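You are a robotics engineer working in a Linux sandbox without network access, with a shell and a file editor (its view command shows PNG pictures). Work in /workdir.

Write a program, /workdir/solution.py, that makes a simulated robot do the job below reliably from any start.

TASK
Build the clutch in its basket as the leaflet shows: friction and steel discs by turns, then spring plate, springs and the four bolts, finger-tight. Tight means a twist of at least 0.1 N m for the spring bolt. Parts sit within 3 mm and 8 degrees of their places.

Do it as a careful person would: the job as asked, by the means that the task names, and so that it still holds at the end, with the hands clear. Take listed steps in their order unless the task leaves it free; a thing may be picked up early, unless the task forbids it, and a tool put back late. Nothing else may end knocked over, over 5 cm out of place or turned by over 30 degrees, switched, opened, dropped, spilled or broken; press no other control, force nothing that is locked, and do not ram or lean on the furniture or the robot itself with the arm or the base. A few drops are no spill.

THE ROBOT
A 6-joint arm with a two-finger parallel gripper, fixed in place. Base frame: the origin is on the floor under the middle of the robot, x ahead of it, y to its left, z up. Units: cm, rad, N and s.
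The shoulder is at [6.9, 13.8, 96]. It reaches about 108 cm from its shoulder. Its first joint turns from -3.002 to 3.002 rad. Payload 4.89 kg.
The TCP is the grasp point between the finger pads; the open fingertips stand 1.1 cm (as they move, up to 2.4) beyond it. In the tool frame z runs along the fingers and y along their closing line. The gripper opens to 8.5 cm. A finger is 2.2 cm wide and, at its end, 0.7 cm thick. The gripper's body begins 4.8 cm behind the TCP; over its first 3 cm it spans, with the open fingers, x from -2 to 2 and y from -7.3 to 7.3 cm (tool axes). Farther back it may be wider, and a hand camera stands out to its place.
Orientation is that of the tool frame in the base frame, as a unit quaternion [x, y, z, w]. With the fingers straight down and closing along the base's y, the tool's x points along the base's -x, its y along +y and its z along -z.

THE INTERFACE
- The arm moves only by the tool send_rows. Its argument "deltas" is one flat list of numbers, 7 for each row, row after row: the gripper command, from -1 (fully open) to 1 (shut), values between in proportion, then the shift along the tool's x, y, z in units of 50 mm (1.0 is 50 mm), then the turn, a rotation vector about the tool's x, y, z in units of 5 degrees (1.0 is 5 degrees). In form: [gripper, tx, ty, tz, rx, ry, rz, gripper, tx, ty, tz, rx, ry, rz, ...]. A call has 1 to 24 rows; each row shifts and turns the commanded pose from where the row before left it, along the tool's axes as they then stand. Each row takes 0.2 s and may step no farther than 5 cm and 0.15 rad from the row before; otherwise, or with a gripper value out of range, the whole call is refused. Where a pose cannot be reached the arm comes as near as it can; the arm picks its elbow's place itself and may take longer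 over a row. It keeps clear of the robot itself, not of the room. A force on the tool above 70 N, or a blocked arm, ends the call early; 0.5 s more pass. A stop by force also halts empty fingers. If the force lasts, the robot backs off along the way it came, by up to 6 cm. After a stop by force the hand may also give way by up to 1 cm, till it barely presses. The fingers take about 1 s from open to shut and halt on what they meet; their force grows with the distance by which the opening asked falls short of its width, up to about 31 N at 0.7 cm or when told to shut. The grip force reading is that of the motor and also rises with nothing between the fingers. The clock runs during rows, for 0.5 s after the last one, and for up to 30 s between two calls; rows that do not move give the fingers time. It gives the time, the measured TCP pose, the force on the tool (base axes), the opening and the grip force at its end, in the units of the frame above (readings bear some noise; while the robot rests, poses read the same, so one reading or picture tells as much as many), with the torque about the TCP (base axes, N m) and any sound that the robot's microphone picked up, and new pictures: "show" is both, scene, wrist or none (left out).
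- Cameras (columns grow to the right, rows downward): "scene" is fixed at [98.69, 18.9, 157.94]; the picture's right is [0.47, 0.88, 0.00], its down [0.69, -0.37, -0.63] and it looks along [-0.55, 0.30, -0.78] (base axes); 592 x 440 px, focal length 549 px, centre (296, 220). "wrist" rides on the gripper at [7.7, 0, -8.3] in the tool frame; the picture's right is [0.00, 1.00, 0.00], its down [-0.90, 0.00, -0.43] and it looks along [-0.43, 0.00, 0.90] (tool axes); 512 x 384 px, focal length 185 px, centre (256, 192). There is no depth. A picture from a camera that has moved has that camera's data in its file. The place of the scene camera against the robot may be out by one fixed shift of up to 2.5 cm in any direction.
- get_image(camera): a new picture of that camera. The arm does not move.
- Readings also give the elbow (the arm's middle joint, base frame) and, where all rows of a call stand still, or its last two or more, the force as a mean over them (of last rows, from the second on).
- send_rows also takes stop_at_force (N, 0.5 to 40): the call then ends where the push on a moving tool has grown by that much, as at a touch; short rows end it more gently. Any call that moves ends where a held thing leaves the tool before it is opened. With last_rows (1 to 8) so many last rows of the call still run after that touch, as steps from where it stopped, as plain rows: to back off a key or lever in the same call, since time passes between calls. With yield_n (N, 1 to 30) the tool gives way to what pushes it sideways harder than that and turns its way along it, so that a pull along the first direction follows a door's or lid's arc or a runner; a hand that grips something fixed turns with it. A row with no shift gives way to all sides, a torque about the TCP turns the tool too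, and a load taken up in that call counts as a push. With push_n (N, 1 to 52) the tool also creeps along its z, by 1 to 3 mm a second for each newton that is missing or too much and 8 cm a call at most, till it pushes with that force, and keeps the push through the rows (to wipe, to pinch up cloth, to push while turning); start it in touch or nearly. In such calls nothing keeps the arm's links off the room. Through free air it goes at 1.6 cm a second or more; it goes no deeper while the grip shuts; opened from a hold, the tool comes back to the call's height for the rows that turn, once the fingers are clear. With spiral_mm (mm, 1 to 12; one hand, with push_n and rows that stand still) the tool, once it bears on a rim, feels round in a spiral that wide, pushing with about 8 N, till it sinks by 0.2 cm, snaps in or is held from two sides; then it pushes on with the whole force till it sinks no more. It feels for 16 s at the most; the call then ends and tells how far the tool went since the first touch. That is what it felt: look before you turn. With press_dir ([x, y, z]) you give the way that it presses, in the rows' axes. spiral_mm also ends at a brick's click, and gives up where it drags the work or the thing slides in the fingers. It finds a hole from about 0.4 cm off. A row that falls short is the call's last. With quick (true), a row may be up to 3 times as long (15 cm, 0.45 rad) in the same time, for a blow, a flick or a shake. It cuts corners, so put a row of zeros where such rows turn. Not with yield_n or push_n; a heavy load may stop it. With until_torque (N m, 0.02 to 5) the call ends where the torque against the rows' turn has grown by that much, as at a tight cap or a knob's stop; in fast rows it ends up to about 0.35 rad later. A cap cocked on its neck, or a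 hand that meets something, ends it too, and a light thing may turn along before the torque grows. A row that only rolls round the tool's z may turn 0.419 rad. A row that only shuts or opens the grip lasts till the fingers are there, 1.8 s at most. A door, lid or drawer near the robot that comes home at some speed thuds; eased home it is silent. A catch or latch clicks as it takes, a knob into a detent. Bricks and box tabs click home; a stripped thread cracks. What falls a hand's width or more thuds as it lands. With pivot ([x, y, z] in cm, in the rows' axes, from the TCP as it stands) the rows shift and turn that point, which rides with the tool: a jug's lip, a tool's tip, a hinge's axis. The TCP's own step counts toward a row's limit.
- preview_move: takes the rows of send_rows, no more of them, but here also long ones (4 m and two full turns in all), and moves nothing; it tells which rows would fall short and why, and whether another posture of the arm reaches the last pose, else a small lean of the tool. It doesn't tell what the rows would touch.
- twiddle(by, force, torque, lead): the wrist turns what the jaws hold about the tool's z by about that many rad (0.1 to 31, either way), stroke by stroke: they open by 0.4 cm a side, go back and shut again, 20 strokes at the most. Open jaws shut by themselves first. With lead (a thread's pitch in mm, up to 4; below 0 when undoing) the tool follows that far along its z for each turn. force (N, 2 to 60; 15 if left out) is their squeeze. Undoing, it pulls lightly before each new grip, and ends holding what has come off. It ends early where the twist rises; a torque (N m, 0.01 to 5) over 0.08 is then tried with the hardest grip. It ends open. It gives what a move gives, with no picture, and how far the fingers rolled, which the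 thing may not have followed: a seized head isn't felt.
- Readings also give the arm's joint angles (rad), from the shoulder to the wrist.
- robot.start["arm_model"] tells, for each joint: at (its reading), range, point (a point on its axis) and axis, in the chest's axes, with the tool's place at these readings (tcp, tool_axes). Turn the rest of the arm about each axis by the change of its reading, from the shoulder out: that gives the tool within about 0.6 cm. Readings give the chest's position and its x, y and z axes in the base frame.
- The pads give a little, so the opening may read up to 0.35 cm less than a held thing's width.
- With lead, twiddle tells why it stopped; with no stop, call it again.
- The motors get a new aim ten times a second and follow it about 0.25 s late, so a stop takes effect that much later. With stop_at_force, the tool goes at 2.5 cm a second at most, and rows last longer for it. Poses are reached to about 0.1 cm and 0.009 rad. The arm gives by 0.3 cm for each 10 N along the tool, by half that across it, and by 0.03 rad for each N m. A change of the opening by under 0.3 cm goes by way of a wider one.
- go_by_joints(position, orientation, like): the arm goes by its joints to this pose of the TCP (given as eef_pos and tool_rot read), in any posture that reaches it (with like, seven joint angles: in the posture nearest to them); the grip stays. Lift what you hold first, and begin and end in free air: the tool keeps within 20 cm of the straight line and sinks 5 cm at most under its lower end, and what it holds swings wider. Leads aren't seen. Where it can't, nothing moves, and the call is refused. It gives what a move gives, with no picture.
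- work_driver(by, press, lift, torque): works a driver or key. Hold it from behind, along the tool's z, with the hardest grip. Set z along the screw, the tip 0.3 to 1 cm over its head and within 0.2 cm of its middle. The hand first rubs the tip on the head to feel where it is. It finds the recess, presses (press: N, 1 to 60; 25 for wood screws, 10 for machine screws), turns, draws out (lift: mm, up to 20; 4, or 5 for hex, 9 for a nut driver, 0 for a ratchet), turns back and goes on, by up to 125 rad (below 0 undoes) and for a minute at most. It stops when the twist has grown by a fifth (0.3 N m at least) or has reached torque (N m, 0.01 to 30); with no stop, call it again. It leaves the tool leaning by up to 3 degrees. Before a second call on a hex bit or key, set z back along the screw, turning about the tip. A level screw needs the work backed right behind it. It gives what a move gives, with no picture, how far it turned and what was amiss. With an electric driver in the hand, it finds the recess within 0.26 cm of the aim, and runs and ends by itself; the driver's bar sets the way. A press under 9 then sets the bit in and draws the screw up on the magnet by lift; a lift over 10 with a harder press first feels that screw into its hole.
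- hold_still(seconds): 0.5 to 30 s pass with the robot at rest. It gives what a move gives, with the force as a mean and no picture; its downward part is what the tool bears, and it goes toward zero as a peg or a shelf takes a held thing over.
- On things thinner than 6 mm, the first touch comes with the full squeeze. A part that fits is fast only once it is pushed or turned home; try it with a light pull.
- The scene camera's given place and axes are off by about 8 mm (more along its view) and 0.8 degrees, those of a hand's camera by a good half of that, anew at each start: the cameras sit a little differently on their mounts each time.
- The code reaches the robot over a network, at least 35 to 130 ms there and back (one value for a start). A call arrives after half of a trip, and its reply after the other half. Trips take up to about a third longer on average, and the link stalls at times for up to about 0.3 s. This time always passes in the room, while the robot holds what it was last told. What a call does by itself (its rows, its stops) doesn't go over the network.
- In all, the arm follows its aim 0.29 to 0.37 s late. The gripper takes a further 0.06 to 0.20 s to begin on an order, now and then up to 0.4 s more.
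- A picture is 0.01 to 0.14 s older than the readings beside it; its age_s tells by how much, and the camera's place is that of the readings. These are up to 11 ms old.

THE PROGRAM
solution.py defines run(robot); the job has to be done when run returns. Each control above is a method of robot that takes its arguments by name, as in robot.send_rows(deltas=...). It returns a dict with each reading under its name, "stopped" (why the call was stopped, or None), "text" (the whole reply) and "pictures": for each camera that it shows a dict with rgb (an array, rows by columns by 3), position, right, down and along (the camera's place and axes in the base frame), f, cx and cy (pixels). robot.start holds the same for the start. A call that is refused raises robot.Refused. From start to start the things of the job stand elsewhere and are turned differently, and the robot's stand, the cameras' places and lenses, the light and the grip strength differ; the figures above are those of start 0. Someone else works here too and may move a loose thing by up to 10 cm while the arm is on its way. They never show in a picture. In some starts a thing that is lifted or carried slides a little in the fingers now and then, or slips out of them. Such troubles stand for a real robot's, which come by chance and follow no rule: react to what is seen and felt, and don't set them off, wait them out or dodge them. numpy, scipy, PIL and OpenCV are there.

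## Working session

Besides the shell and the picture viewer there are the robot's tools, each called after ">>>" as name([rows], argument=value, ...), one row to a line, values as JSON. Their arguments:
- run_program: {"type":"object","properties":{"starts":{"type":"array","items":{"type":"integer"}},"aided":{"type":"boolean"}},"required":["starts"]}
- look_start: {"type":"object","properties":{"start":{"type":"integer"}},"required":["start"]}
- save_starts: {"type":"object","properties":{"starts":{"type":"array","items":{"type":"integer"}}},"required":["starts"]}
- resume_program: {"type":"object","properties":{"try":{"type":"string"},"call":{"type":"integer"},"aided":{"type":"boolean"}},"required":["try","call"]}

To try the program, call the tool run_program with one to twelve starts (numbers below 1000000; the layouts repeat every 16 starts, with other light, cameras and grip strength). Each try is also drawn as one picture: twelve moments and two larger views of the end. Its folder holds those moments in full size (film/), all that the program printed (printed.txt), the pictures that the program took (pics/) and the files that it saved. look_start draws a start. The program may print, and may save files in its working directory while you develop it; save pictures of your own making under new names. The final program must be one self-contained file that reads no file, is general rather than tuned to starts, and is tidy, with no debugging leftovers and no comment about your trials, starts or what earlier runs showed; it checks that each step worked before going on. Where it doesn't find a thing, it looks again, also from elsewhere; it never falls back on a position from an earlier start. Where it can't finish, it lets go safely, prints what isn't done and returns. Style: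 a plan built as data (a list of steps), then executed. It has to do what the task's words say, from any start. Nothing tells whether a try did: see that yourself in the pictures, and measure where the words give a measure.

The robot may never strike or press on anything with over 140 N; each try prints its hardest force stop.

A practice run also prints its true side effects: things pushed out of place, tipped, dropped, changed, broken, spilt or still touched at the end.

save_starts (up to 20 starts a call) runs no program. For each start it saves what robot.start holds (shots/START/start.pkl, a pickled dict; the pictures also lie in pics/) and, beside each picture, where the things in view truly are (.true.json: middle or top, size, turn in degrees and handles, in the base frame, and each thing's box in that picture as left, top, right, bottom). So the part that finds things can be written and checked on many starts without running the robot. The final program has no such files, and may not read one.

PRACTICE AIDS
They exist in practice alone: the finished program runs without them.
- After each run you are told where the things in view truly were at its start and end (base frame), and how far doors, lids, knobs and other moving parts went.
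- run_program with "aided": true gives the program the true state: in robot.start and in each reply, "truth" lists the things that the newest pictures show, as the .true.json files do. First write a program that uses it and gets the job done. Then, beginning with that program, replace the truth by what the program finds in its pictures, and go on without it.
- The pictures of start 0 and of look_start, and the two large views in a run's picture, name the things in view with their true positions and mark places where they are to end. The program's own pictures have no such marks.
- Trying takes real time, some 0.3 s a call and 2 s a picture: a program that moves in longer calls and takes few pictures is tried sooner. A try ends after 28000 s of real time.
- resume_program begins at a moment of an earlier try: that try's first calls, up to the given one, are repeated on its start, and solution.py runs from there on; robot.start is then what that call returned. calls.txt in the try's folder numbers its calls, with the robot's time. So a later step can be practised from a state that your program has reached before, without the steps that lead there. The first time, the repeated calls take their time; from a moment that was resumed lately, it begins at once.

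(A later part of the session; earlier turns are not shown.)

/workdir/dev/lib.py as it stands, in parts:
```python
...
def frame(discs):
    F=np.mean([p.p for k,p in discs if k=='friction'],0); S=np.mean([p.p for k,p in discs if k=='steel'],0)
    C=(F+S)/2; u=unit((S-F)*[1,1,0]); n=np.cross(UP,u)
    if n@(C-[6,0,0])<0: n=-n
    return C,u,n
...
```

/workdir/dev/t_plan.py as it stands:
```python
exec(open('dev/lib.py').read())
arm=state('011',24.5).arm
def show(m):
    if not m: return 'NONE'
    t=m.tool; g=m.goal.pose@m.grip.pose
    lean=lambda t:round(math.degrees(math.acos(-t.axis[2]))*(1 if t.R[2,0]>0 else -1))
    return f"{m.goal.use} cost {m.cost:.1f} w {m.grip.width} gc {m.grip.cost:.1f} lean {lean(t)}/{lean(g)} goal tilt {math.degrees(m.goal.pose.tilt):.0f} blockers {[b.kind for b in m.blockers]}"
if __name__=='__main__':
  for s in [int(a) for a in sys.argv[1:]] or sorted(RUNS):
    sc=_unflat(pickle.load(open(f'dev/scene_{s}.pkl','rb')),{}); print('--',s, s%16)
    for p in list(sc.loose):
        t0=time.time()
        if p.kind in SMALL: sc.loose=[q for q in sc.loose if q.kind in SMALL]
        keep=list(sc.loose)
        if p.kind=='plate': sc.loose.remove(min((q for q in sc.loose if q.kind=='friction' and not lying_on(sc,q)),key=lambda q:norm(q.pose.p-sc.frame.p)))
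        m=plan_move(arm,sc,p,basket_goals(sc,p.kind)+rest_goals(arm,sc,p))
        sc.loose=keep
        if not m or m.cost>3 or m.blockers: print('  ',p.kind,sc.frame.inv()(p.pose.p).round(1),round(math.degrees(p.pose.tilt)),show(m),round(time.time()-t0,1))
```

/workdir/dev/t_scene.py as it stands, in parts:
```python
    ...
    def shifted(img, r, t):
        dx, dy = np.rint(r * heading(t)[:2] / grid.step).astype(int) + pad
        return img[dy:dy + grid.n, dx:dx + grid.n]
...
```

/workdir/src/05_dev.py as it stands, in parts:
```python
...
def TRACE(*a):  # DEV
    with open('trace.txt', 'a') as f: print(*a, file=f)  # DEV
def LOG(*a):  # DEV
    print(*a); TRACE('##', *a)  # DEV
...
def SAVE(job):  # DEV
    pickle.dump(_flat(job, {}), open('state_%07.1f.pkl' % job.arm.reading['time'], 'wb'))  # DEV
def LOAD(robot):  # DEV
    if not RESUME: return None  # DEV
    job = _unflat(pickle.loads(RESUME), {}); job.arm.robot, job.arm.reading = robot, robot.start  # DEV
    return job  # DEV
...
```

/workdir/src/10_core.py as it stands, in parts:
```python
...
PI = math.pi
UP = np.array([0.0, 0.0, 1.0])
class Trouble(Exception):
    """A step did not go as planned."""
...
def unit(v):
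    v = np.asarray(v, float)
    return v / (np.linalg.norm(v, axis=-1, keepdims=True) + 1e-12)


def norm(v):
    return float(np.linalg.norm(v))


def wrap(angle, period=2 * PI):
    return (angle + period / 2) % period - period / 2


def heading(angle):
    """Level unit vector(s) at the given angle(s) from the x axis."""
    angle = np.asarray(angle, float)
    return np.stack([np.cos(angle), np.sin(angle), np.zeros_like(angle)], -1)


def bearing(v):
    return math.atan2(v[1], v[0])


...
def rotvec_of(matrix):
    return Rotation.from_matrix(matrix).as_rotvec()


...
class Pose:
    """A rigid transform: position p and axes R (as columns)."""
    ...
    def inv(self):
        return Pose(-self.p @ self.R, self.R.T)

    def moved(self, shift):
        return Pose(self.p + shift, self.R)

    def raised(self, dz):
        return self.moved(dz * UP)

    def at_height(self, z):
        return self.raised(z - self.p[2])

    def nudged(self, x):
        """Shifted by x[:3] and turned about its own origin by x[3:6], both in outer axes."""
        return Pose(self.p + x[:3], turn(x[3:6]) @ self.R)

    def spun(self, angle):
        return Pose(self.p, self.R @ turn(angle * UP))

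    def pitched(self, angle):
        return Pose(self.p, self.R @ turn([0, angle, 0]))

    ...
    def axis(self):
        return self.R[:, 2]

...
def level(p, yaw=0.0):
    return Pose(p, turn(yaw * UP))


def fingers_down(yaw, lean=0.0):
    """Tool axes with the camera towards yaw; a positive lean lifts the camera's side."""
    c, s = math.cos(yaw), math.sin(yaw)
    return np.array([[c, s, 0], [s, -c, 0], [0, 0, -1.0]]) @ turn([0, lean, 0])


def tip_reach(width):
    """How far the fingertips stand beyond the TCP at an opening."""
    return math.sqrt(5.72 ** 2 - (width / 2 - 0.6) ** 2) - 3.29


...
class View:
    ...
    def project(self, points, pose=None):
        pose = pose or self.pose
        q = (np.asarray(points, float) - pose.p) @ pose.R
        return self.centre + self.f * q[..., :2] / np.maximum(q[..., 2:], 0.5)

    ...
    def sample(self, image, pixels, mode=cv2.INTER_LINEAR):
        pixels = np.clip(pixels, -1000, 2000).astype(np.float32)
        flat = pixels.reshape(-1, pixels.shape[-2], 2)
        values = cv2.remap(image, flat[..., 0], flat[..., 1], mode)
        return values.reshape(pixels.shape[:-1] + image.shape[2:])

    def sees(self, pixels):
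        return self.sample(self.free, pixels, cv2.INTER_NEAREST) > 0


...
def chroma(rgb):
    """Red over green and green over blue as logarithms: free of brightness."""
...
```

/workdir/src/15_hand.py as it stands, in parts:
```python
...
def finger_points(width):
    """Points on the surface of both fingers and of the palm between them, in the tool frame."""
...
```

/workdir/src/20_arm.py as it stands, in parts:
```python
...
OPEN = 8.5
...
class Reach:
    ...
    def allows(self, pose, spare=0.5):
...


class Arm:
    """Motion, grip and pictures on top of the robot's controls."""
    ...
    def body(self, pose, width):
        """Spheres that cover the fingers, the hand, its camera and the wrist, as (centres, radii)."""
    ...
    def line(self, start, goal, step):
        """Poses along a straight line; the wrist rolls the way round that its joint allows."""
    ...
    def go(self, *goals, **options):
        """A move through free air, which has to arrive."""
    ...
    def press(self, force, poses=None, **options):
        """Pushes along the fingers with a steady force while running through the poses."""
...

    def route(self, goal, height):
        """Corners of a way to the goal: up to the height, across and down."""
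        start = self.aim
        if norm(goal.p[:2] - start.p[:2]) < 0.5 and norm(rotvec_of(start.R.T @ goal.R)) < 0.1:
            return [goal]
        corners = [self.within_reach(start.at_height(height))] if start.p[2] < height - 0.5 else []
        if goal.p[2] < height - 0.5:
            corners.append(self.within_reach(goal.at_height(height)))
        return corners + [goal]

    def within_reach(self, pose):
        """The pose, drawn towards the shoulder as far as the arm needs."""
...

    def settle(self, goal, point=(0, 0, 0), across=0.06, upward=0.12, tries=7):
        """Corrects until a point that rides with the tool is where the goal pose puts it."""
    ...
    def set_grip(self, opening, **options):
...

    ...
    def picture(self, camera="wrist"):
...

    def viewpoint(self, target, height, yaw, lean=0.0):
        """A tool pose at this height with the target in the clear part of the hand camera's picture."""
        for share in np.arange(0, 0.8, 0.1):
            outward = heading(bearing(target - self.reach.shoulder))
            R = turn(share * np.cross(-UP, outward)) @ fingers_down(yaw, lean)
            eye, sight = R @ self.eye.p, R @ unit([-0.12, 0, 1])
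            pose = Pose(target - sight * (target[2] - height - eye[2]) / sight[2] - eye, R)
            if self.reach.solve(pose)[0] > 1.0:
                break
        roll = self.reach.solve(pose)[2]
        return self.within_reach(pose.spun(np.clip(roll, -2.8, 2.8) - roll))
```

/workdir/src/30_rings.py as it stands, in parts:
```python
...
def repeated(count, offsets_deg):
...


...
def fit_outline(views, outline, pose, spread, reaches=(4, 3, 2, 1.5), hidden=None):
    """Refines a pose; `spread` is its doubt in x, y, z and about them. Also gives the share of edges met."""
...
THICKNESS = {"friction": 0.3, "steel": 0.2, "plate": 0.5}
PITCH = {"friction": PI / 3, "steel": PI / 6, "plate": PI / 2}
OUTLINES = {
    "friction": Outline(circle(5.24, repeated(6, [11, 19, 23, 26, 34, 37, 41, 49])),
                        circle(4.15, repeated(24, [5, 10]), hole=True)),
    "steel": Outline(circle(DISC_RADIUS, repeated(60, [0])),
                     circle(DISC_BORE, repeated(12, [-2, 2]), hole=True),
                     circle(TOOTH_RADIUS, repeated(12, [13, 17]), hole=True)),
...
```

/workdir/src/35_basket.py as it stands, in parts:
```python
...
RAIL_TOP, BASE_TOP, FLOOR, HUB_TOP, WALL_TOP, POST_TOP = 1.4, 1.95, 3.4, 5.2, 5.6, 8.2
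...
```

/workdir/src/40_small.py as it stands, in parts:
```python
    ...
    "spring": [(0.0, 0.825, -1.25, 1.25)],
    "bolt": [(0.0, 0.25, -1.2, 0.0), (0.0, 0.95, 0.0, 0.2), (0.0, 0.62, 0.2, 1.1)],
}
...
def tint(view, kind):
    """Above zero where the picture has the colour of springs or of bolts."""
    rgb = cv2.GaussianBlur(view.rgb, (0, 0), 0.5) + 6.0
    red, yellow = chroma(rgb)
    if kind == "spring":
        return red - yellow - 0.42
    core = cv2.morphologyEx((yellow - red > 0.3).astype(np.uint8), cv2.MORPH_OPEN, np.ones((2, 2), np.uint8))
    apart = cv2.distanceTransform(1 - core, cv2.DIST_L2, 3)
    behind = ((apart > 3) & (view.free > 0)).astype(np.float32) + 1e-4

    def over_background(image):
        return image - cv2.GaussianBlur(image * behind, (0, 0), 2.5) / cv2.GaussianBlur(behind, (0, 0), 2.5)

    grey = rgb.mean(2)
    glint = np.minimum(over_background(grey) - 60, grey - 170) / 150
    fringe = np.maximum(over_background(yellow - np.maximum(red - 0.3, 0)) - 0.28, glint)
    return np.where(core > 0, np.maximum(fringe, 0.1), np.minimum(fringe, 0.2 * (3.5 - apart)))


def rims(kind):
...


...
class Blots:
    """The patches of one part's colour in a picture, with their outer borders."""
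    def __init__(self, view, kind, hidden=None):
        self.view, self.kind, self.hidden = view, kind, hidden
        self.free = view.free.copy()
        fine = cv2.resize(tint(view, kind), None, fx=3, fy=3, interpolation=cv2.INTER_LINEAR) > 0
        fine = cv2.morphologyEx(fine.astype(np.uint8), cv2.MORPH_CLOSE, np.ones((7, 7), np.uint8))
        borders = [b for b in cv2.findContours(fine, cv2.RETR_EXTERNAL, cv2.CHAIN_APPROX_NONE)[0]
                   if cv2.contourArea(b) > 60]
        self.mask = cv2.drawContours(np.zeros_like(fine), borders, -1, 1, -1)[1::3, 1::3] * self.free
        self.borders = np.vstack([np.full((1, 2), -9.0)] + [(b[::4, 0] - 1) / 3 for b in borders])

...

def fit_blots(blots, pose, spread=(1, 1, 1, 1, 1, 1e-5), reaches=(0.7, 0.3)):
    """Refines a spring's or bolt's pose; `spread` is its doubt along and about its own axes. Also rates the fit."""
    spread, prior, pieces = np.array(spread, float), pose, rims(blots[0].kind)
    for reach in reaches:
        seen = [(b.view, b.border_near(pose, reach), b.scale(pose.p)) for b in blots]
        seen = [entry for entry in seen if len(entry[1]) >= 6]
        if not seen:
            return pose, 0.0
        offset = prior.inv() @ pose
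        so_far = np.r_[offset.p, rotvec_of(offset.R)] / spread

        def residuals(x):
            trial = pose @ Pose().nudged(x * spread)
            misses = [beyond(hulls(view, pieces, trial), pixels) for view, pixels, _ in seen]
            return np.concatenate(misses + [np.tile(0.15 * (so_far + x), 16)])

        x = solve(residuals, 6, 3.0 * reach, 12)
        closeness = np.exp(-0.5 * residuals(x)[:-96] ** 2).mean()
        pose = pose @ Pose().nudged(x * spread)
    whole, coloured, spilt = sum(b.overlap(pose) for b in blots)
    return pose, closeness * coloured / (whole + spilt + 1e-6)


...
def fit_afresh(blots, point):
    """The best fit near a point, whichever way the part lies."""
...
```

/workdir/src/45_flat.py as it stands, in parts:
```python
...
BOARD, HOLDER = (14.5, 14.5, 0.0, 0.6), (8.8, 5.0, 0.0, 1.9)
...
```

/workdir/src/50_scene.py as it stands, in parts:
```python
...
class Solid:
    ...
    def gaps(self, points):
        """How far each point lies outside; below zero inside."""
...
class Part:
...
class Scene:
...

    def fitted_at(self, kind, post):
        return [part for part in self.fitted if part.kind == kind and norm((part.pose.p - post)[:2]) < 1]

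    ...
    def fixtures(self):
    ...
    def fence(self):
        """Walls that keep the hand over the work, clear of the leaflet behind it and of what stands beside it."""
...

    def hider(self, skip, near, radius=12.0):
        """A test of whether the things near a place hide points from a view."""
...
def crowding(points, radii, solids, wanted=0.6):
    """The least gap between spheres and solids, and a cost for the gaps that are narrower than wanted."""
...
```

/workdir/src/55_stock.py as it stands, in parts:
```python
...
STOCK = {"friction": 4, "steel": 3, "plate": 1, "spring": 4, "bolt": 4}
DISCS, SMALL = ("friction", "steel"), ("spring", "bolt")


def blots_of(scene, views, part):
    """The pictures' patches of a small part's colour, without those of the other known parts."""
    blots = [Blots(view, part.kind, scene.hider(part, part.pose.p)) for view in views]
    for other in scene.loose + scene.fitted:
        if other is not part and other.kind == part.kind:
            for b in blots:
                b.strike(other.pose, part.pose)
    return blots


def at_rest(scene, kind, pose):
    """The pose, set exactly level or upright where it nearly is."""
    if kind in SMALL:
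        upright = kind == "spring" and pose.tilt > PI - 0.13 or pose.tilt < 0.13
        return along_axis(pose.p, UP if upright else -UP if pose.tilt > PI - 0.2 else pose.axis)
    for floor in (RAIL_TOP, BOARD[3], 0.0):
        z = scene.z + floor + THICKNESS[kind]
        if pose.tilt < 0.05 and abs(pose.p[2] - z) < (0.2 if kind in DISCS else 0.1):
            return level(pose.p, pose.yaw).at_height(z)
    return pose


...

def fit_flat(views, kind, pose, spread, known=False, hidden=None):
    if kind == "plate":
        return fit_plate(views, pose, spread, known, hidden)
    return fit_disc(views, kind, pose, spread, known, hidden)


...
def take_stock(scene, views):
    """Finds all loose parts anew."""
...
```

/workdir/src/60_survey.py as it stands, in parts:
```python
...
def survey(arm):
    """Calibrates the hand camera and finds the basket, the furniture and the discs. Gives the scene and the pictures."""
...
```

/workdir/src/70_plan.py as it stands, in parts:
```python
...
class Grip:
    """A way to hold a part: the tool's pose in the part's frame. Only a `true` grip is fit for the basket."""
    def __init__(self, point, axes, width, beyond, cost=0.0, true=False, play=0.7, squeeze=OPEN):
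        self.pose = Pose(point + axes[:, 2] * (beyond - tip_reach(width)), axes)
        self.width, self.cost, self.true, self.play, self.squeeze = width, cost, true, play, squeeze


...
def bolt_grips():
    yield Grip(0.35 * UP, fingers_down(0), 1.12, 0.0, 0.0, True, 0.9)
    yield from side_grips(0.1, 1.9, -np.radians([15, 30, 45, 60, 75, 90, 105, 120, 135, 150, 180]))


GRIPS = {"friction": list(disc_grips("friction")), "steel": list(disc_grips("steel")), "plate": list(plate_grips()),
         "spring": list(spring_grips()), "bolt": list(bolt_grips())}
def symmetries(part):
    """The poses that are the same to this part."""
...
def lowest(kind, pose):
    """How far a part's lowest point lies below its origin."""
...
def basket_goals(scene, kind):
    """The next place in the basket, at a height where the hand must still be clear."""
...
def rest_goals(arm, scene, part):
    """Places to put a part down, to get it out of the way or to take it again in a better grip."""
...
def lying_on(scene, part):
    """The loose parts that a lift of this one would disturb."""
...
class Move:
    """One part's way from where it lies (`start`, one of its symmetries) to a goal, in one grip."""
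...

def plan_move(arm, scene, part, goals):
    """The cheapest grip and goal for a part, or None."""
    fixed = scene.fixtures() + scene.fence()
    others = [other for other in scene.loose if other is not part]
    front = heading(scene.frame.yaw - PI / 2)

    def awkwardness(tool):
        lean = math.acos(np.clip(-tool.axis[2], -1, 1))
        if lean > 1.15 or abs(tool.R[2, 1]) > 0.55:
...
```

View /workdir/m1.png

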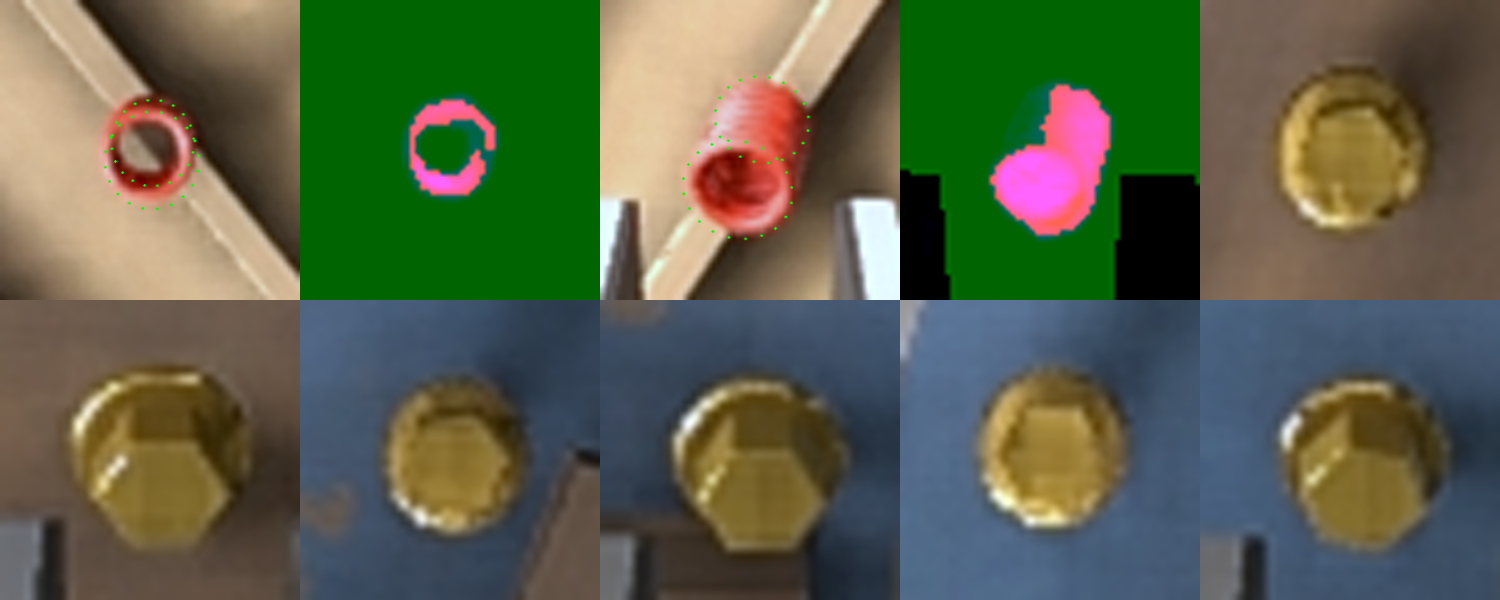

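```bash
cd /workdir && python3 - <<'EOF'
s=open('src/40_small.py').read()
s=s.replace('''        return red - yellow - 0.42
''','''        core = red - yellow - 0.42
        glare = np.minimum.reduce([red - 0.13, red - 2.2 * yellow - 0.02, (rgb[..., 0] - 185) / 200])
        return np.where(cv2.dilate(core, np.ones((15, 15))) > 0.1, np.maximum(core, glare), core)
''')
s=s.replace('(0.0, 0.62, 0.2, 1.1)','(0.0, 0.67, 0.2, 1.1)')
s=s.replace('''    borders = [b for b in cv2''','''    borders = [b for b in cv2''')
open('src/40_small.py','w').write(s)

s=open('src/55_stock.py').read()
a=s.index("def at_rest"); b=s.index("def fit_flat")
s=s[:a]+'''def supported(scene, kind, pose):
    """A small part's pose, set onto what it seems to stand on."""
    solids = scene.fixtures() + [solid for part in scene.loose if part.kind not in SMALL for solid in part.solids()]
    solids, rises, found = [solid for solid in solids if solid.gaps(pose.p) < 3], np.arange(-0.4, 0.41, 0.02), []
    for rim in map(pose, rims(kind)):
        feet = rim[rim[:, 2] < rim[:, 2].min() + 0.03]
        points = 0.75 * feet + 0.25 * feet.mean(0) + rises[:, None, None] * UP
        sunk = np.any([np.zeros(len(rises))] + [(solid.gaps(points) < 0).any(1) for solid in solids], 0)
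        if sunk[0] and not sunk[-1]:
            found.append(rises[sunk][-1] + 0.01)
    return pose.raised(max(found, default=0.0))


def at_rest(scene, kind, pose):
    """The pose, set exactly to the way such a part rests where it nearly is so."""
    if kind in SMALL:
        tilt = min(RESTS[kind], key=lambda rest: abs(rest - pose.tilt))
        if abs(tilt - pose.tilt) > 0.33:
            return pose
        return supported(scene, kind, level(pose.p, bearing(pose.axis)).pitched(tilt))
    for floor in (RAIL_TOP, BOARD[3], 0.0):
        z = scene.z + floor + THICKNESS[kind]
        if pose.tilt < 0.05 and abs(pose.p[2] - z) < (0.2 if kind in DISCS else 0.1):
            return level(pose.p, pose.yaw).at_height(z)
    return pose


def refit(scene, views, part):
    """A loose part's pose from close pictures, and whether the last of them shows it there."""
    kind, fixed = part.kind, [1e-5] * 6
    if kind in SMALL:
        blots = blots_of(scene, views, part)
        pose, share = fit_blots(blots, part.pose)
        if share < 0.65 or part.pose.tilt > 0.3:
            pose, share = max((pose, share + 0.02), fit_afresh(blots, pose.p), key=lambda fit: fit[1])
        LOG('  free', round(math.degrees(pose.tilt), 1), (at_rest(scene, kind, pose).p - pose.p).round(2)[2], round(share, 2))  # DEV
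        pose = at_rest(scene, kind, pose)
        pose = fit_blots(blots, pose, (1, 1, 1, *fixed[:3]), (0.3,), on_level=True)[0]
        last = fit_blots(blots[-1:], pose, fixed, (0.3,))[1] + 0.2
    else:
        hidden = scene.hider(part, part.pose.p)
        pose, share = fit_flat(views, kind, part.pose, (0.5, 0.5, 0.2, 0.05, 0.05), hidden=hidden)
        last = fit_outline(views[-1:], OUTLINES[kind], pose, fixed, (1.5,), hidden)[1] + 0.1
        pose = at_rest(scene, kind, pose)
    LOG('  refit', kind, (pose.p - part.pose.p).round(2), 'tilt', round(math.degrees(part.pose.tilt)), round(math.degrees(pose.tilt), 1), 'share', round(share, 2), round(last, 2))  # DEV
    return pose, min(share, last) > 0.42


'''+s[b:]
s=s.replace('''DISCS, SMALL = ("friction", "steel"), ("spring", "bolt")
''','''DISCS, SMALL = ("friction", "steel"), ("spring", "bolt")
RESTS = {"spring": (0.0, PI / 2, PI), "bolt": (0.0, 1.05, 1.92, PI)}
''')
s=s.replace('''        return supported(scene, kind, level(pose.p, bearing(pose.axis)).pitched(tilt))''','''        tilt = 0.0 if kind == "spring" and tilt == PI else tilt
        return supported(scene, kind, level(pose.p, bearing(pose.axis)).pitched(tilt))''')
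open('src/55_stock.py','w').write(s)

s=open('src/40_small.py').read()
s=s.replace("def fit_blots(blots, pose, spread=(1, 1, 1, 1, 1, 1e-5), reaches=(0.7, 0.3)):","def fit_blots(blots, pose, spread=(1, 1, 1, 1, 1, 1e-5), reaches=(0.7, 0.3), on_level=False):")
s=s.replace('''        def residuals(x):
            trial = pose @ Pose().nudged(x * spread)
''','''        def shifted(x):
            trial = pose @ Pose().nudged(x * spread)
            return trial.at_height(prior.p[2]) if on_level else trial

        def residuals(x):
            trial = shifted(x)
''').replace("        pose = pose @ Pose().nudged(x * spread)\n","        pose = shifted(x)\n")
open('src/40_small.py','w').write(s)

s=open('src/20_arm.py').read()
s=s.replace('''    def viewpoint(self, target, height, yaw, lean=0.0):
        """A tool pose at this height with the target in the clear part of the hand camera's picture."""''','''    def viewpoint(self, target, height, yaw, lean=0.0, aside=0.0):
        """A tool pose at this height with the target in the clear part of the hand camera's picture."""''').replace("R @ unit([-0.12, 0, 1])","R @ unit([-0.12, aside, 1])")
open('src/20_arm.py','w').write(s)

s=open('src/70_plan.py').read()
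s=s.replace("Grip(0.35 * UP, fingers_down(0), 1.12, 0.0, 0.0, True, 0.9)","Grip(0.35 * UP, fingers_down(0), 1.33, 0.0, 0.0, True, 0.8)")
a=s.index("def plan_move")
s=s[:a]+'''class Planner:
    """Weighs grips and goals for one part by the room and the reach that they leave the hand."""

    def __init__(self, arm, scene, part):
        self.arm, self.scene, self.part = arm, scene, part
        self.fixed = scene.fixtures() + scene.fence()
        self.others = [other for other in scene.loose if other is not part]

    def awkwardness(self, tool):
        lean = math.acos(np.clip(-tool.axis[2], -1, 1))
        if lean > 1.15 or abs(tool.R[2, 1]) > 0.55:
            return math.inf
        return lean ** 2 + 4 * tool.R[2, 1] ** 2 + 0.25 * (1 + tool.R[:, 0] @ self.scene.frame.R[:, 1])

    def hindrance(self, tool, opening):
        """What the hand's room costs at a pose, and the loose parts that are in its way."""
        if not (self.arm.reach.allows(tool) and self.arm.reach.allows(tool.raised(2.5), 0.0)):
            return math.inf, []
        points, radii = self.arm.body(tool, opening)
        gap, cost = crowding(points, radii, self.fixed)
        if gap < -0.01:
            return math.inf, []
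        blockers = []
        for other in self.others:
            if np.linalg.norm(points - other.pose.p, axis=1).min() < 15:
                gap, more = crowding(points, radii, other.solids())
                if gap < (-0.2 if other.kind in SMALL else 0.0):
                    blockers.append(other)
                cost += 16 if other in blockers else 2 * more
        return cost, blockers

    def cheapest(self, options, opening, bound=math.inf):
        """Of (cost, tool pose, item), the item that is best in all, as (cost, item, blockers)."""
        best = bound, None, []
        rated = [(cost + self.awkwardness(tool), tool, item) for cost, tool, item in options]
        for base, tool, item in sorted(rated, key=lambda option: option[0]):
            if base >= best[0]:
                break
            cost, blockers = self.hindrance(tool, opening)
            if base + cost < best[0]:
                best = base + cost, item, blockers
        return best

    def move(self, goals):
        """The cheapest way to one of the goals, or None."""
        starts, best = symmetries(self.part), None
        for grip in sorted(GRIPS[self.part.kind], key=lambda g: g.cost + 10 * (not g.true)):
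            bound = (best.cost if best else math.inf) - grip.cost
            usable = [goal for goal in goals if goal.cost < bound and (grip.true or goal.use != "basket")]
            if not usable:
                continue
            picks = [(0.0, start @ grip.pose, start) for start in starts]
            pick, start, blockers = self.cheapest(picks, grip.opening, bound - min(goal.cost for goal in usable))
            if start:
                places = [(goal.cost, goal.pose @ grip.pose, goal) for goal in usable]
                place, goal, more = self.cheapest(places, grip.opening, bound - pick)
                if goal:
                    blockers = lying_on(self.scene, self.part) + blockers + more
                    best = Move(self.part, start, grip, goal, grip.cost + pick + place, blockers)
        return best
'''
s=s.replace("self.width, self.cost, self.true, self.play, self.squeeze = width, cost, true, play, squeeze","self.width, self.opening, self.cost, self.true, self.squeeze = width, width + play, cost, true, squeeze")
open('src/70_plan.py','w').write(s)
s=open('dev/t_plan.py').read()
s=s.replace("plan_move(arm,sc,p,basket_goals(sc,p.kind)+rest_goals(arm,sc,p))","Planner(arm,sc,p).move(basket_goals(sc,p.kind)+rest_goals(arm,sc,p))")
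open('dev/t_plan.py','w').write(s)
EOF
cat > src/80_job.py <<'EOF'


# ---------------------------------------------------------------- handling parts

SAFE_HEIGHT = 10.3

# Where the hand camera looks when parts are sought again: x, y and yaw in the scene's frame.
ROUNDS = [[(-30, -2, -0.5), (-20, -16, 0.3), (-6, -4, -1.3), (-4, -20, -0.4), (10, -20, 0.5), (5, -4, 1.3),
           (22, -14, 0.6), (27, -3, -0.4)],
          [(33, -14, -0.6), (24, 0, 0.7), (14, -22, -0.8), (4, -10, 0.0), (0, 3, 1.5), (-9, -20, 0.9),
           (-8, 0, -1.5), (-22, 0, 0.6), (-32, -14, -0.3)]]


class Job:
    """The arm, the scene and the move under way; `held` is the held part's pose in the tool frame."""

    def __init__(self, robot):
        self.arm = Arm(robot)
        self.scene = self.move = self.held = None
        self.stale, self.searches = False, 0

    # ---- getting about and looking

    def travel(self, goal, **options):
        """Goes to a pose, crossing the bench with everything above the tallest part."""
        arm, hanging = self.arm, tip_reach(0)
        for pose in [arm.aim] + arm.line(arm.aim, goal, 1000)[::-3]:
            points, radii = arm.body(pose, max(arm.width, arm.opening))
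            hanging = max(hanging, pose.p[2] - (points[:, 2] - radii).min())
            if self.held:
                load = pose @ self.held
                hanging = max(hanging, pose.p[2] - load.p[2] + lowest(self.move.part.kind, load))
        arm.go(*arm.route(goal, self.scene.z + SAFE_HEIGHT + hanging), **options)

    def look(self, goal):
        self.travel(goal, rest=2, show="wrist")
        return self.arm.picture()

    def look_at(self, point, yaw, aside=0.0, heights=(8.5, 10.5, 13.0)):
        """A picture of a point, from the lowest of the heights that leaves the hand room."""
        arm, solids = self.arm, self.scene.solids() + self.scene.fence()
        for height in heights:
            goal = arm.viewpoint(point, self.scene.z + height, yaw, aside=aside)
            if crowding(*arm.body(goal, arm.opening), solids)[0] > 1.8:
                break
        return self.look(goal)

    def search(self):
        """Looks the bench over again, each time from other places."""
        scene, shift = self.scene, 2.5 * heading(2.4 * self.searches)
        self.arm.opening = OPEN
        views = [self.look_at(scene.frame(shift + [x, y, 1]), scene.frame.yaw - PI / 2 + yaw, heights=[14.0])
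                 for x, y, yaw in ROUNDS[self.searches % len(ROUNDS)]]
        take_stock(scene, views)
        self.stale, self.searches = False, self.searches + 1
        LOG('search', self.arm.reading['time'], {k: sum(p.kind == k for p in scene.loose) for k in STOCK})  # DEV

    def above(self, move):
        """The gripping pose, raised until the fingers are over the part and its neighbours."""
        part, tool = move.part, move.tool
        top = max(part.pose(part.points())[:, 2].max() + 0.8, self.scene.z + 5.0)
        return self.arm.within_reach(tool.raised(top - tool(finger_points(2.0))[:, 2].min()))

    def inspect(self, move):
        """Looks closely at the part from two or three sides and updates its pose."""
        part, tool = move.part, move.tool
        self.arm.opening = move.grip.opening
        yaw, upright = bearing(tool.R[:, 0]), tool.axis[2] < -0.95
        side = math.copysign(0.6, (part.pose.p - self.arm.aim.p) @ tool.R[:, 1])
        sights = [(0, side)] + [(0, -side)] * (part.kind in SMALL or not upright) + [(1.3, side)] * (not upright)
        views = [self.look_at(part.pose.p, yaw + angle, aside) for angle, aside in sights]
        if upright:
            views.append(self.look(self.above(move)))
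        pose, seen = refit(self.scene, views, part)
        if not seen:
            self.stale = True
            raise Trouble(f"the {part.kind} is not where it was")
        part.pose = pose

    # ---- choosing what to take

    def choose(self, parts, wanted):
        """The best move of one of the parts towards the basket (if wanted) or out of the way."""
        arm, scene, moves = self.arm, self.scene, []
        for part in sorted(parts, key=lambda p: (len(lying_on(scene, p)), p.pose.tilt > 0.3, norm(p.pose.p - scene.frame.p))):
            goals = rest_goals(arm, scene, part) + (basket_goals(scene, part.kind) if wanted else [])
            move = Planner(arm, scene, part).move(goals)
            if move and move.cost < 5 and not move.blockers:
                return move
            moves += [move] if move else []
        return min(moves, key=lambda move: move.cost + 16 * len(move.blockers), default=None)

    def next_move(self, kind):
        """Plans, looks at the part in question and plans again with what was seen."""
        scene = self.scene
        if self.stale or not scene.loose_of(kind):
            self.search()
        parts, wanted, inspected = scene.loose_of(kind), True, []
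        if not parts and kind in DISCS:
            parts, wanted = scene.loose_of("plate"), False
        for _ in range(8):
            move = self.choose(parts, wanted)
            if not move:
                break
            LOG('plan', self.arm.reading['time'], move.part.kind, scene.frame.inv()(move.part.pose.p).round(1), move.goal.use, round(move.cost, 1), 'w', move.grip.width, 'lean', round(math.degrees(math.acos(min(1, -move.tool.axis[2])))), round(math.degrees(math.acos(min(1, -(move.goal.pose @ move.grip.pose).axis[2])))), 'tilt', round(math.degrees(move.goal.pose.tilt)), [b.kind for b in move.blockers])  # DEV
            if move.blockers:
                parts, wanted = move.blockers, False
            elif move.part in inspected:
                return move
            else:
                self.inspect(move)
                parts, inspected = [move.part], inspected + [move.part]
        self.stale = True
        raise Trouble(f"no {kind} can be taken")

    # ---- taking, carrying and letting go

    def take(self, move):
        """Grips the part and lifts it."""
        arm, grip, tool, over = self.arm, move.grip, move.tool, self.above(move)
        arm.opening = grip.opening
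        self.travel(over, rest=2)
        arm.settle(over, across=0.1, upward=0.3, tries=3)
        arm.move(tool.moved(arm.aim.p - over.p), step=0.45, stop_at_force=4)
        if arm.pose.p[2] > tool.p[2] + 0.3:
            raise Trouble(f"the fingers met something above the {move.part.kind}")
        arm.settle(tool, across=0.2, upward=0.08, tries=2)
        arm.set_grip(grip.width - grip.squeeze)
        LOG('  took', (arm.pose.p - tool.p).round(2), arm.width)  # DEV
        self.move = move
        self.check_hold()
        self.held = arm.pose.inv() @ move.start
        self.held.p[1] = grip.pose.inv().p[1]
        self.scene.loose.remove(move.part)
        arm.go(arm.within_reach(arm.aim.raised(2.0)), step=0.7)

    def holds(self):
        return abs(self.arm.width - self.move.grip.width) < 0.27

    def check_hold(self):
        if not self.holds():
            raise Trouble(f"the {self.move.part.kind} is not held as it should be")

    def measure_hold(self, view):
        """Finds how the part really sits in the fingers, allowing for a slide if the first fit is poor."""
        self.check_hold()
        kind, pose = self.move.part.kind, view.tool @ self.held
        if kind in SMALL:
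            blots = blots_of(self.scene, [view], Part(kind, pose), in_hand=True)
            fitted, share = fit_blots(blots, pose, (0.1, 0.05, 0.05, 1e-5, 1e-5, 1e-5))
            if share < 0.55:
                loose = fit_blots(blots, pose, (0.4, 0.05, 0.3, 0.01, 0.15, 1e-5))
                fitted, share = loose if loose[1] > share + 0.15 else (fitted, share)
        else:
            fitted, share = fit_flat([view], kind, pose, (0.08, 0.08, 0.05, 0.02, 0.02), known=True)
            if share < 0.7:
                loose = fit_flat([view], kind, pose, (0.5, 0.5, 0.3, 0.15, 0.15))
                fitted, share = loose if loose[1] > share + 0.1 else (fitted, share)
                fitted = fitted.spun(-round(wrap(fitted.yaw - pose.yaw) / PITCH[kind]) * PITCH[kind])
        change = pose.inv() @ fitted  # DEV
        LOG('  in hand', change.p.round(2), np.degrees(rotvec_of(change.R)).round(1), round(share, 2), self.arm.width)  # DEV
        if share < 0.35:
            raise Trouble(f"the {kind} has shifted in the fingers")
        self.held = view.tool.inv() @ fitted

    def poise(self, pose, rise):
        """Brings the held part to a pose, measuring it again on the way down from `rise` above."""
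        arm = self.arm
        self.measure_hold(self.look(arm.within_reach(pose.raised(rise) @ self.held.inv())))
        tool = pose @ self.held.inv()
        if crowding(*arm.body(tool, arm.width), self.scene.fixtures())[0] < 0:
            raise Trouble(f"the {self.move.part.kind} sits askew in the fingers")
        arm.go(tool, step=1.2, rest=2)
        arm.settle(tool, self.held.p, upward=0.2)

    def height_over(self, z):
        return self.arm.pose(self.held.p)[2] - z

    def lower(self, z, force=4.0):
        """Lowers the held part until it touches or its origin is at z."""
        self.arm.move(self.arm.aim.raised(-self.height_over(z)), step=0.25, stop_at_force=force)

    def feel_in(self, z, force, slack=0.3):
        """Lowers the held part to z, feeling for the way where it meets a rim; tells whether it got there."""
        self.lower(z - 0.2)
        for spiral in ({}, {"spiral_mm": 3}, {}, {"spiral_mm": 5}, {}):
            LOG('  lowered', round(self.height_over(z), 2), self.arm.force)  # DEV
            if self.height_over(z) < slack:
                break
            self.check_hold()
            self.arm.press(force, **spiral)
            LOG('  press', spiral, [l for l in self.arm.reading['text'].splitlines() if 'first touch' in l])  # DEV
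        return self.height_over(z) < slack

    def release(self):
        """Opens the fingers and lifts them clear; gives the part's pose as it was let go."""
        arm, pose = self.arm, self.arm.pose @ self.held
        self.check_hold()
        self.held = None
        arm.set_grip(arm.width + 0.65)
        arm.go(arm.within_reach(arm.aim.raised(3.0)), step=1.0)
        return pose

    def put_down(self, goal):
        """Leaves the held part at a goal outside the basket."""
        scene, kind = self.scene, self.move.part.kind
        if goal.use == "hole":
            self.poise(goal.pose.raised(0.9), 2.0)
            self.feel_in(goal.pose.p[2], 4, 0.25)
        else:
            self.poise(goal.pose.raised(0.6), 3.0)
            self.lower(goal.pose.p[2] - 0.3, 3.0)
        pose = self.release()
        scene.loose.append(Part(kind, at_rest(scene, kind, pose.raised(-0.65 * (goal.use == "hole")))))
        self.stale |= kind == "plate" and sum(part.kind in DISCS for part in scene.loose + scene.fitted) < 7

    def fetch(self, kind):
        """Ends with a part of this kind in a grip that is fit for the basket; gives its goal there."""
        for _ in range(8):
            SAVE(self)  # DEV
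            self.take(self.next_move(kind))
            if self.move.goal.use == "basket":
                return self.move.goal.pose
            self.put_down(self.move.goal)
        raise Trouble(f"no {kind} could be brought into a good grip")

    def free_hand(self):
        """After trouble: sets down what is still held, opens the fingers and rises clear of the work."""
        arm, scene = self.arm, self.scene
        if self.held and self.holds():
            part = Part(self.move.part.kind, arm.pose @ self.held)
            options = [(goal.cost, goal.pose @ self.held.inv(), goal)
                       for goal in rest_goals(arm, scene, part) if goal.use == "rest"]
            goal = Planner(arm, scene, part).cheapest(options, arm.width + 0.7)[1]
            if goal:
                tool = goal.pose @ self.held.inv()
                self.travel(arm.within_reach(tool.raised(4)))
                arm.move(tool.raised(-0.5), step=0.4, stop_at_force=3)
        self.stale |= self.held is not None
        self.held = None
        if arm.opening < arm.width + 0.1 or arm.opening < 1.0:
            arm.set_grip(max(arm.width + 0.7, 2.0))
        arm.move(arm.within_reach(arm.aim.raised(2.0)), step=0.7)
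        arm.move(arm.within_reach(arm.aim.at_height(max(arm.aim.p[2], scene.z + SAFE_HEIGHT + 3))), step=2.5)
EOF
cat > src/90_main.py <<'EOF'


# ---------------------------------------------------------------- the steps

NAMES = {"friction": "friction disc", "steel": "steel disc", "plate": "spring plate", "spring": "spring", "bolt": "bolt"}
BOLT_TORQUE, BOLT_PITCH_MM, THREAD_START = 0.2, 1.1, 0.72


def find_work(job, _):
    job.scene, views = survey(job.arm)
    take_stock(job.scene, views)
    LOG('stock', {k: sum(p.kind == k for p in job.scene.loose) for k in STOCK})  # DEV


def next_seat(scene, kind):
    """The next part of this kind as it is to sit in the basket."""
    pose = basket_goals(scene, kind)[0].pose
    stack = scene.z + FLOOR + sum(THICKNESS.get(part.kind, 0) for part in scene.fitted)
    return Part(kind, pose.at_height(scene.z + POST_TOP if kind == "bolt" else stack + lowest(kind, pose)))


def looks_fitted(job, seat):
    """Whether the hand camera sees the part's colour at its seat."""
    scene, kind = job.scene, seat.kind
    view = job.look_at(seat.pose.p, bearing(job.arm.aim.R[:, 0]), heights=[13.0])
    radius, height = {"spring": (0.7, 1.15), "bolt": (0.75, 0.2)}.get(kind, (4.65, 0.0))
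    points = seat.pose(radius * heading(repeated(36, [0])) + height * UP)
    pixels = view.project(points)
    if kind in SMALL:
        share = np.mean(view.sample(tint(view, kind), pixels) > 0)
    else:
        pixels = pixels[view.sees(pixels) & ~scene.hider(None, seat.pose.p)(view, points)]
        brown = np.mean(chroma(view.sample(view.rgb, pixels))[0] > 0.25)
        share = brown if kind == "friction" else 1 - brown
    LOG('  looks', round(share, 2), len(pixels))  # DEV
    return share > 0.6


def press_stack(job, top):
    """Feels for the top of the stack on both sides of the hub and works a hanging disc home."""
    arm, scene, width = job.arm, job.scene, 8.25
    arm.opening = width
    starts = [Pose(scene.frame([0, 0, WALL_TOP + 1.0 + tip_reach(width)]), fingers_down(scene.frame.yaw + k * PI / 2))
              for k in range(4)]
    start = max(filter(arm.reach.allows, starts), key=lambda pose: pose.R[:, 0] @ arm.aim.R[:, 0])
    job.travel(start, rest=2)
    arm.settle(start, across=0.08, upward=0.3, tries=4)
    target = max(top, scene.z + 4.75) + tip_reach(width)
    for wiggle in (0.05, 0.1, 0.15, 0):
        arm.move(arm.aim.at_height(target - 0.2), step=0.3, stop_at_force=4)
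        LOG('  stack', round(arm.pose.p[2] - target, 2))  # DEV
        seated = arm.pose.p[2] < target + 0.22
        if seated or not wiggle:
            break
        arm.press(5, [arm.aim.spun(wiggle * k) for k in (0.5, 1, 0.5, 0, -0.5, -1, -0.5, 0)])
    arm.go(arm.aim.at_height(scene.z + SAFE_HEIGHT + tip_reach(0)), step=2.5)
    return seated


def confirm(job, seat):
    """Counts a part as fitted if it is seen, and a disc also felt, in its seat."""
    if seat.kind in DISCS:
        fitted = looks_fitted(job, seat) and press_stack(job, seat.pose.p[2])
    else:
        fitted = looks_fitted(job, seat)
    if not fitted:
        job.stale = True
        raise Trouble(f"the {NAMES[seat.kind]} is not in its place")
    job.scene.fitted.append(seat)


def lay_disc(job, kind):
    scene, seat = job.scene, next_seat(job.scene, kind)
    goal = job.fetch(kind)
    job.poise(goal.at_height(scene.z + WALL_TOP + 1.0), 3.0)
    job.lower(scene.z + HUB_TOP, 3.0)
    job.release()
    confirm(job, seat)


def slide_on(job, kind):
    scene, seat = job.scene, next_seat(job.scene, kind)
    goal = job.fetch(kind)
    job.poise(goal.at_height(scene.z + POST_TOP + 0.35 + lowest(kind, goal)), 1.5)
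    if not job.feel_in(seat.pose.p[2], 8):
        raise Trouble(f"the {NAMES[kind]} does not slide onto its place")
    job.release()
    confirm(job, seat)


def screw_in(job, kind):
    arm, seat = job.arm, next_seat(job.scene, kind)
    goal, z = job.fetch(kind), seat.pose.p[2]
    job.poise(goal.at_height(z + 0.35 + lowest(kind, goal)), 1.5)
    if not job.feel_in(z + THREAD_START, 6, 0.25):
        raise Trouble("the bolt does not enter its post")
    SAVE(job)  # DEV
    held, job.held, job.stale = job.held, None, True
    tight = any(arm.twiddle(31, BOLT_PITCH_MM, BOLT_TORQUE) for _ in range(5))
    LOG('  tight', tight, round(arm.pose(held.p)[2] - z, 2))  # DEV
    if not tight or arm.pose(held.p)[2] > z + 0.35:
        raise Trouble("the bolt does not screw home")
    arm.go(arm.aim.raised(3.0), step=1.0)
    job.stale = False
    confirm(job, seat)


PLAN = ([(find_work, None)]
        + [(lay_disc, kind) for kind in ("friction", "steel") * 3 + ("friction",)]
        + [(slide_on, kind) for kind in ("plate",) + ("spring",) * 4]
        + [(screw_in, "bolt")] * 4)


def carry_out(job, action, kind):
    """Tries a step until it is done, looking the bench over again when a second go fails too."""
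    for attempt in range(7):
        try:
            action(job, kind)
            return True
        except (Trouble, job.arm.robot.Refused) as trouble:
            print("trouble:", trouble)
            TRACE('## trouble:', trouble)  # DEV
            job.stale |= attempt > 0
            job.free_hand()
    return False


def run(robot):
    job = LOAD(robot) or Job(robot)
    done = len(job.scene.fitted) + 1 if job.scene else 0
    for action, kind in PLAN[done:]:
        if not carry_out(job, action, kind):
            break
    SAVE(job)  # DEV
EOF
python3 - <<'EOF'
s=open('/workdir/src/20_arm.py').read()
s=s.replace('''    def route(self''','''    def twiddle(self, angle, lead, torque):
        """Turns the held screw stroke by stroke; tells whether the twist rose to the torque."""
        self.reading = self.robot.twiddle(by=angle, force=15, torque=torque, lead=lead)
        self.aim, self.opening = self.pose, self.width
        LOG('  twiddle', self.reading['time'], self.reading['eef_pos'], self.reading.get('fingers rolled'), self.reading.get('strokes'), self.reading['stopped'], self.reading.get('sound'))  # DEV
        return "torque" in (self.reading["stopped"] or "")

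    def route(self''')
open('/workdir/src/20_arm.py','w').write(s)
s=open('/workdir/src/50_scene.py').read()
s=s.replace('''    def fitted_at(''','''    def loose_of(self, kind):
        return [part for part in self.loose if part.kind == kind]

    def fitted_at(''')
open('/workdir/src/50_scene.py','w').write(s)
s=open('/workdir/src/55_stock.py').read()
s=s.replace("def blots_of(scene, views, part):","def blots_of(scene, views, part, in_hand=False):").replace("Blots(view, part.kind, scene.hider(part, part.pose.p)) for","Blots(view, part.kind, None if in_hand else scene.hider(part, part.pose.p)) for")
open('/workdir/src/55_stock.py','w').write(s)
EOF
(timeout 550 python3 dev/t_stock.py 5 12 14 17 18 19 > /tmp/a.txt 2>&1 &  timeout 550 python3 dev/t_stock.py 20 23 24 26 27 31 > /tmp/b.txt 2>&1; wait; cat /tmp/a.txt /tmp/b.txt)
```

```text
5 {'friction': 4, 'steel': 3, 'plate': 1, 'spring': 4, 'bolt': 4} 25 [-0.05 -0.1 ]
      bolt [0.01 0.   0.07] 0 6 0
      bolt [-36.12  28.89   1.77] 138 0 0
12 {'friction': 4, 'steel': 3, 'plate': 1, 'spring': 4, 'bolt': 4} 24 [-0.15 -0.09]
14 {'friction': 4, 'steel': 3, 'plate': 1, 'spring': 4, 'bolt': 4} 16 [0.11 0.08]
17 {'friction': 4, 'steel': 2, 'plate': 1, 'spring': 4, 'bolt': 4} 21 [ 0.12 -0.03]
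18 {'friction': 4, 'steel': 3, 'plate': 1, 'spring': 4, 'bolt': 4} 23 [ 0.13 -0.06]
19 {'friction': 4, 'steel': 2, 'plate': 1, 'spring': 4, 'bolt': 4} 29 [-0.12  0.12]
      spring [-0.01 -0.03  0.05] 0 11 0
      bolt [-5.9  41.49  2.44] 37 0 0
20 {'friction': 4, 'steel': 3, 'plate': 1, 'spring': 4, 'bolt': 4} 20 [-0.09  0.12]
23 {'friction': 4, 'steel': 3, 'plate': 1, 'spring': 4, 'bolt': 4} 27 [ 0.01 -0.11]
24 {'friction': 4, 'steel': 2, 'plate': 1, 'spring': 4, 'bolt': 4} 28 [-0.17 -0.08]
26 {'friction': 4, 'steel': 3, 'plate': 1, 'spring': 4, 'bolt': 4} 20 [ 0.15 -0.04]
      spring [ 0.12 -0.02  0.02] 0 13 0
      bolt [-0.17  0.11  0.48] 132 0 0
27 {'friction': 4, 'steel': 2, 'plate': 1, 'spring': 4, 'bolt': 4} 37 [ 0.14 -0.2 ]
31 {'friction': 4, 'steel': 3, 'plate': 1, 'spring': 4, 'bolt': 4} 24 [0.11 0.03]
```

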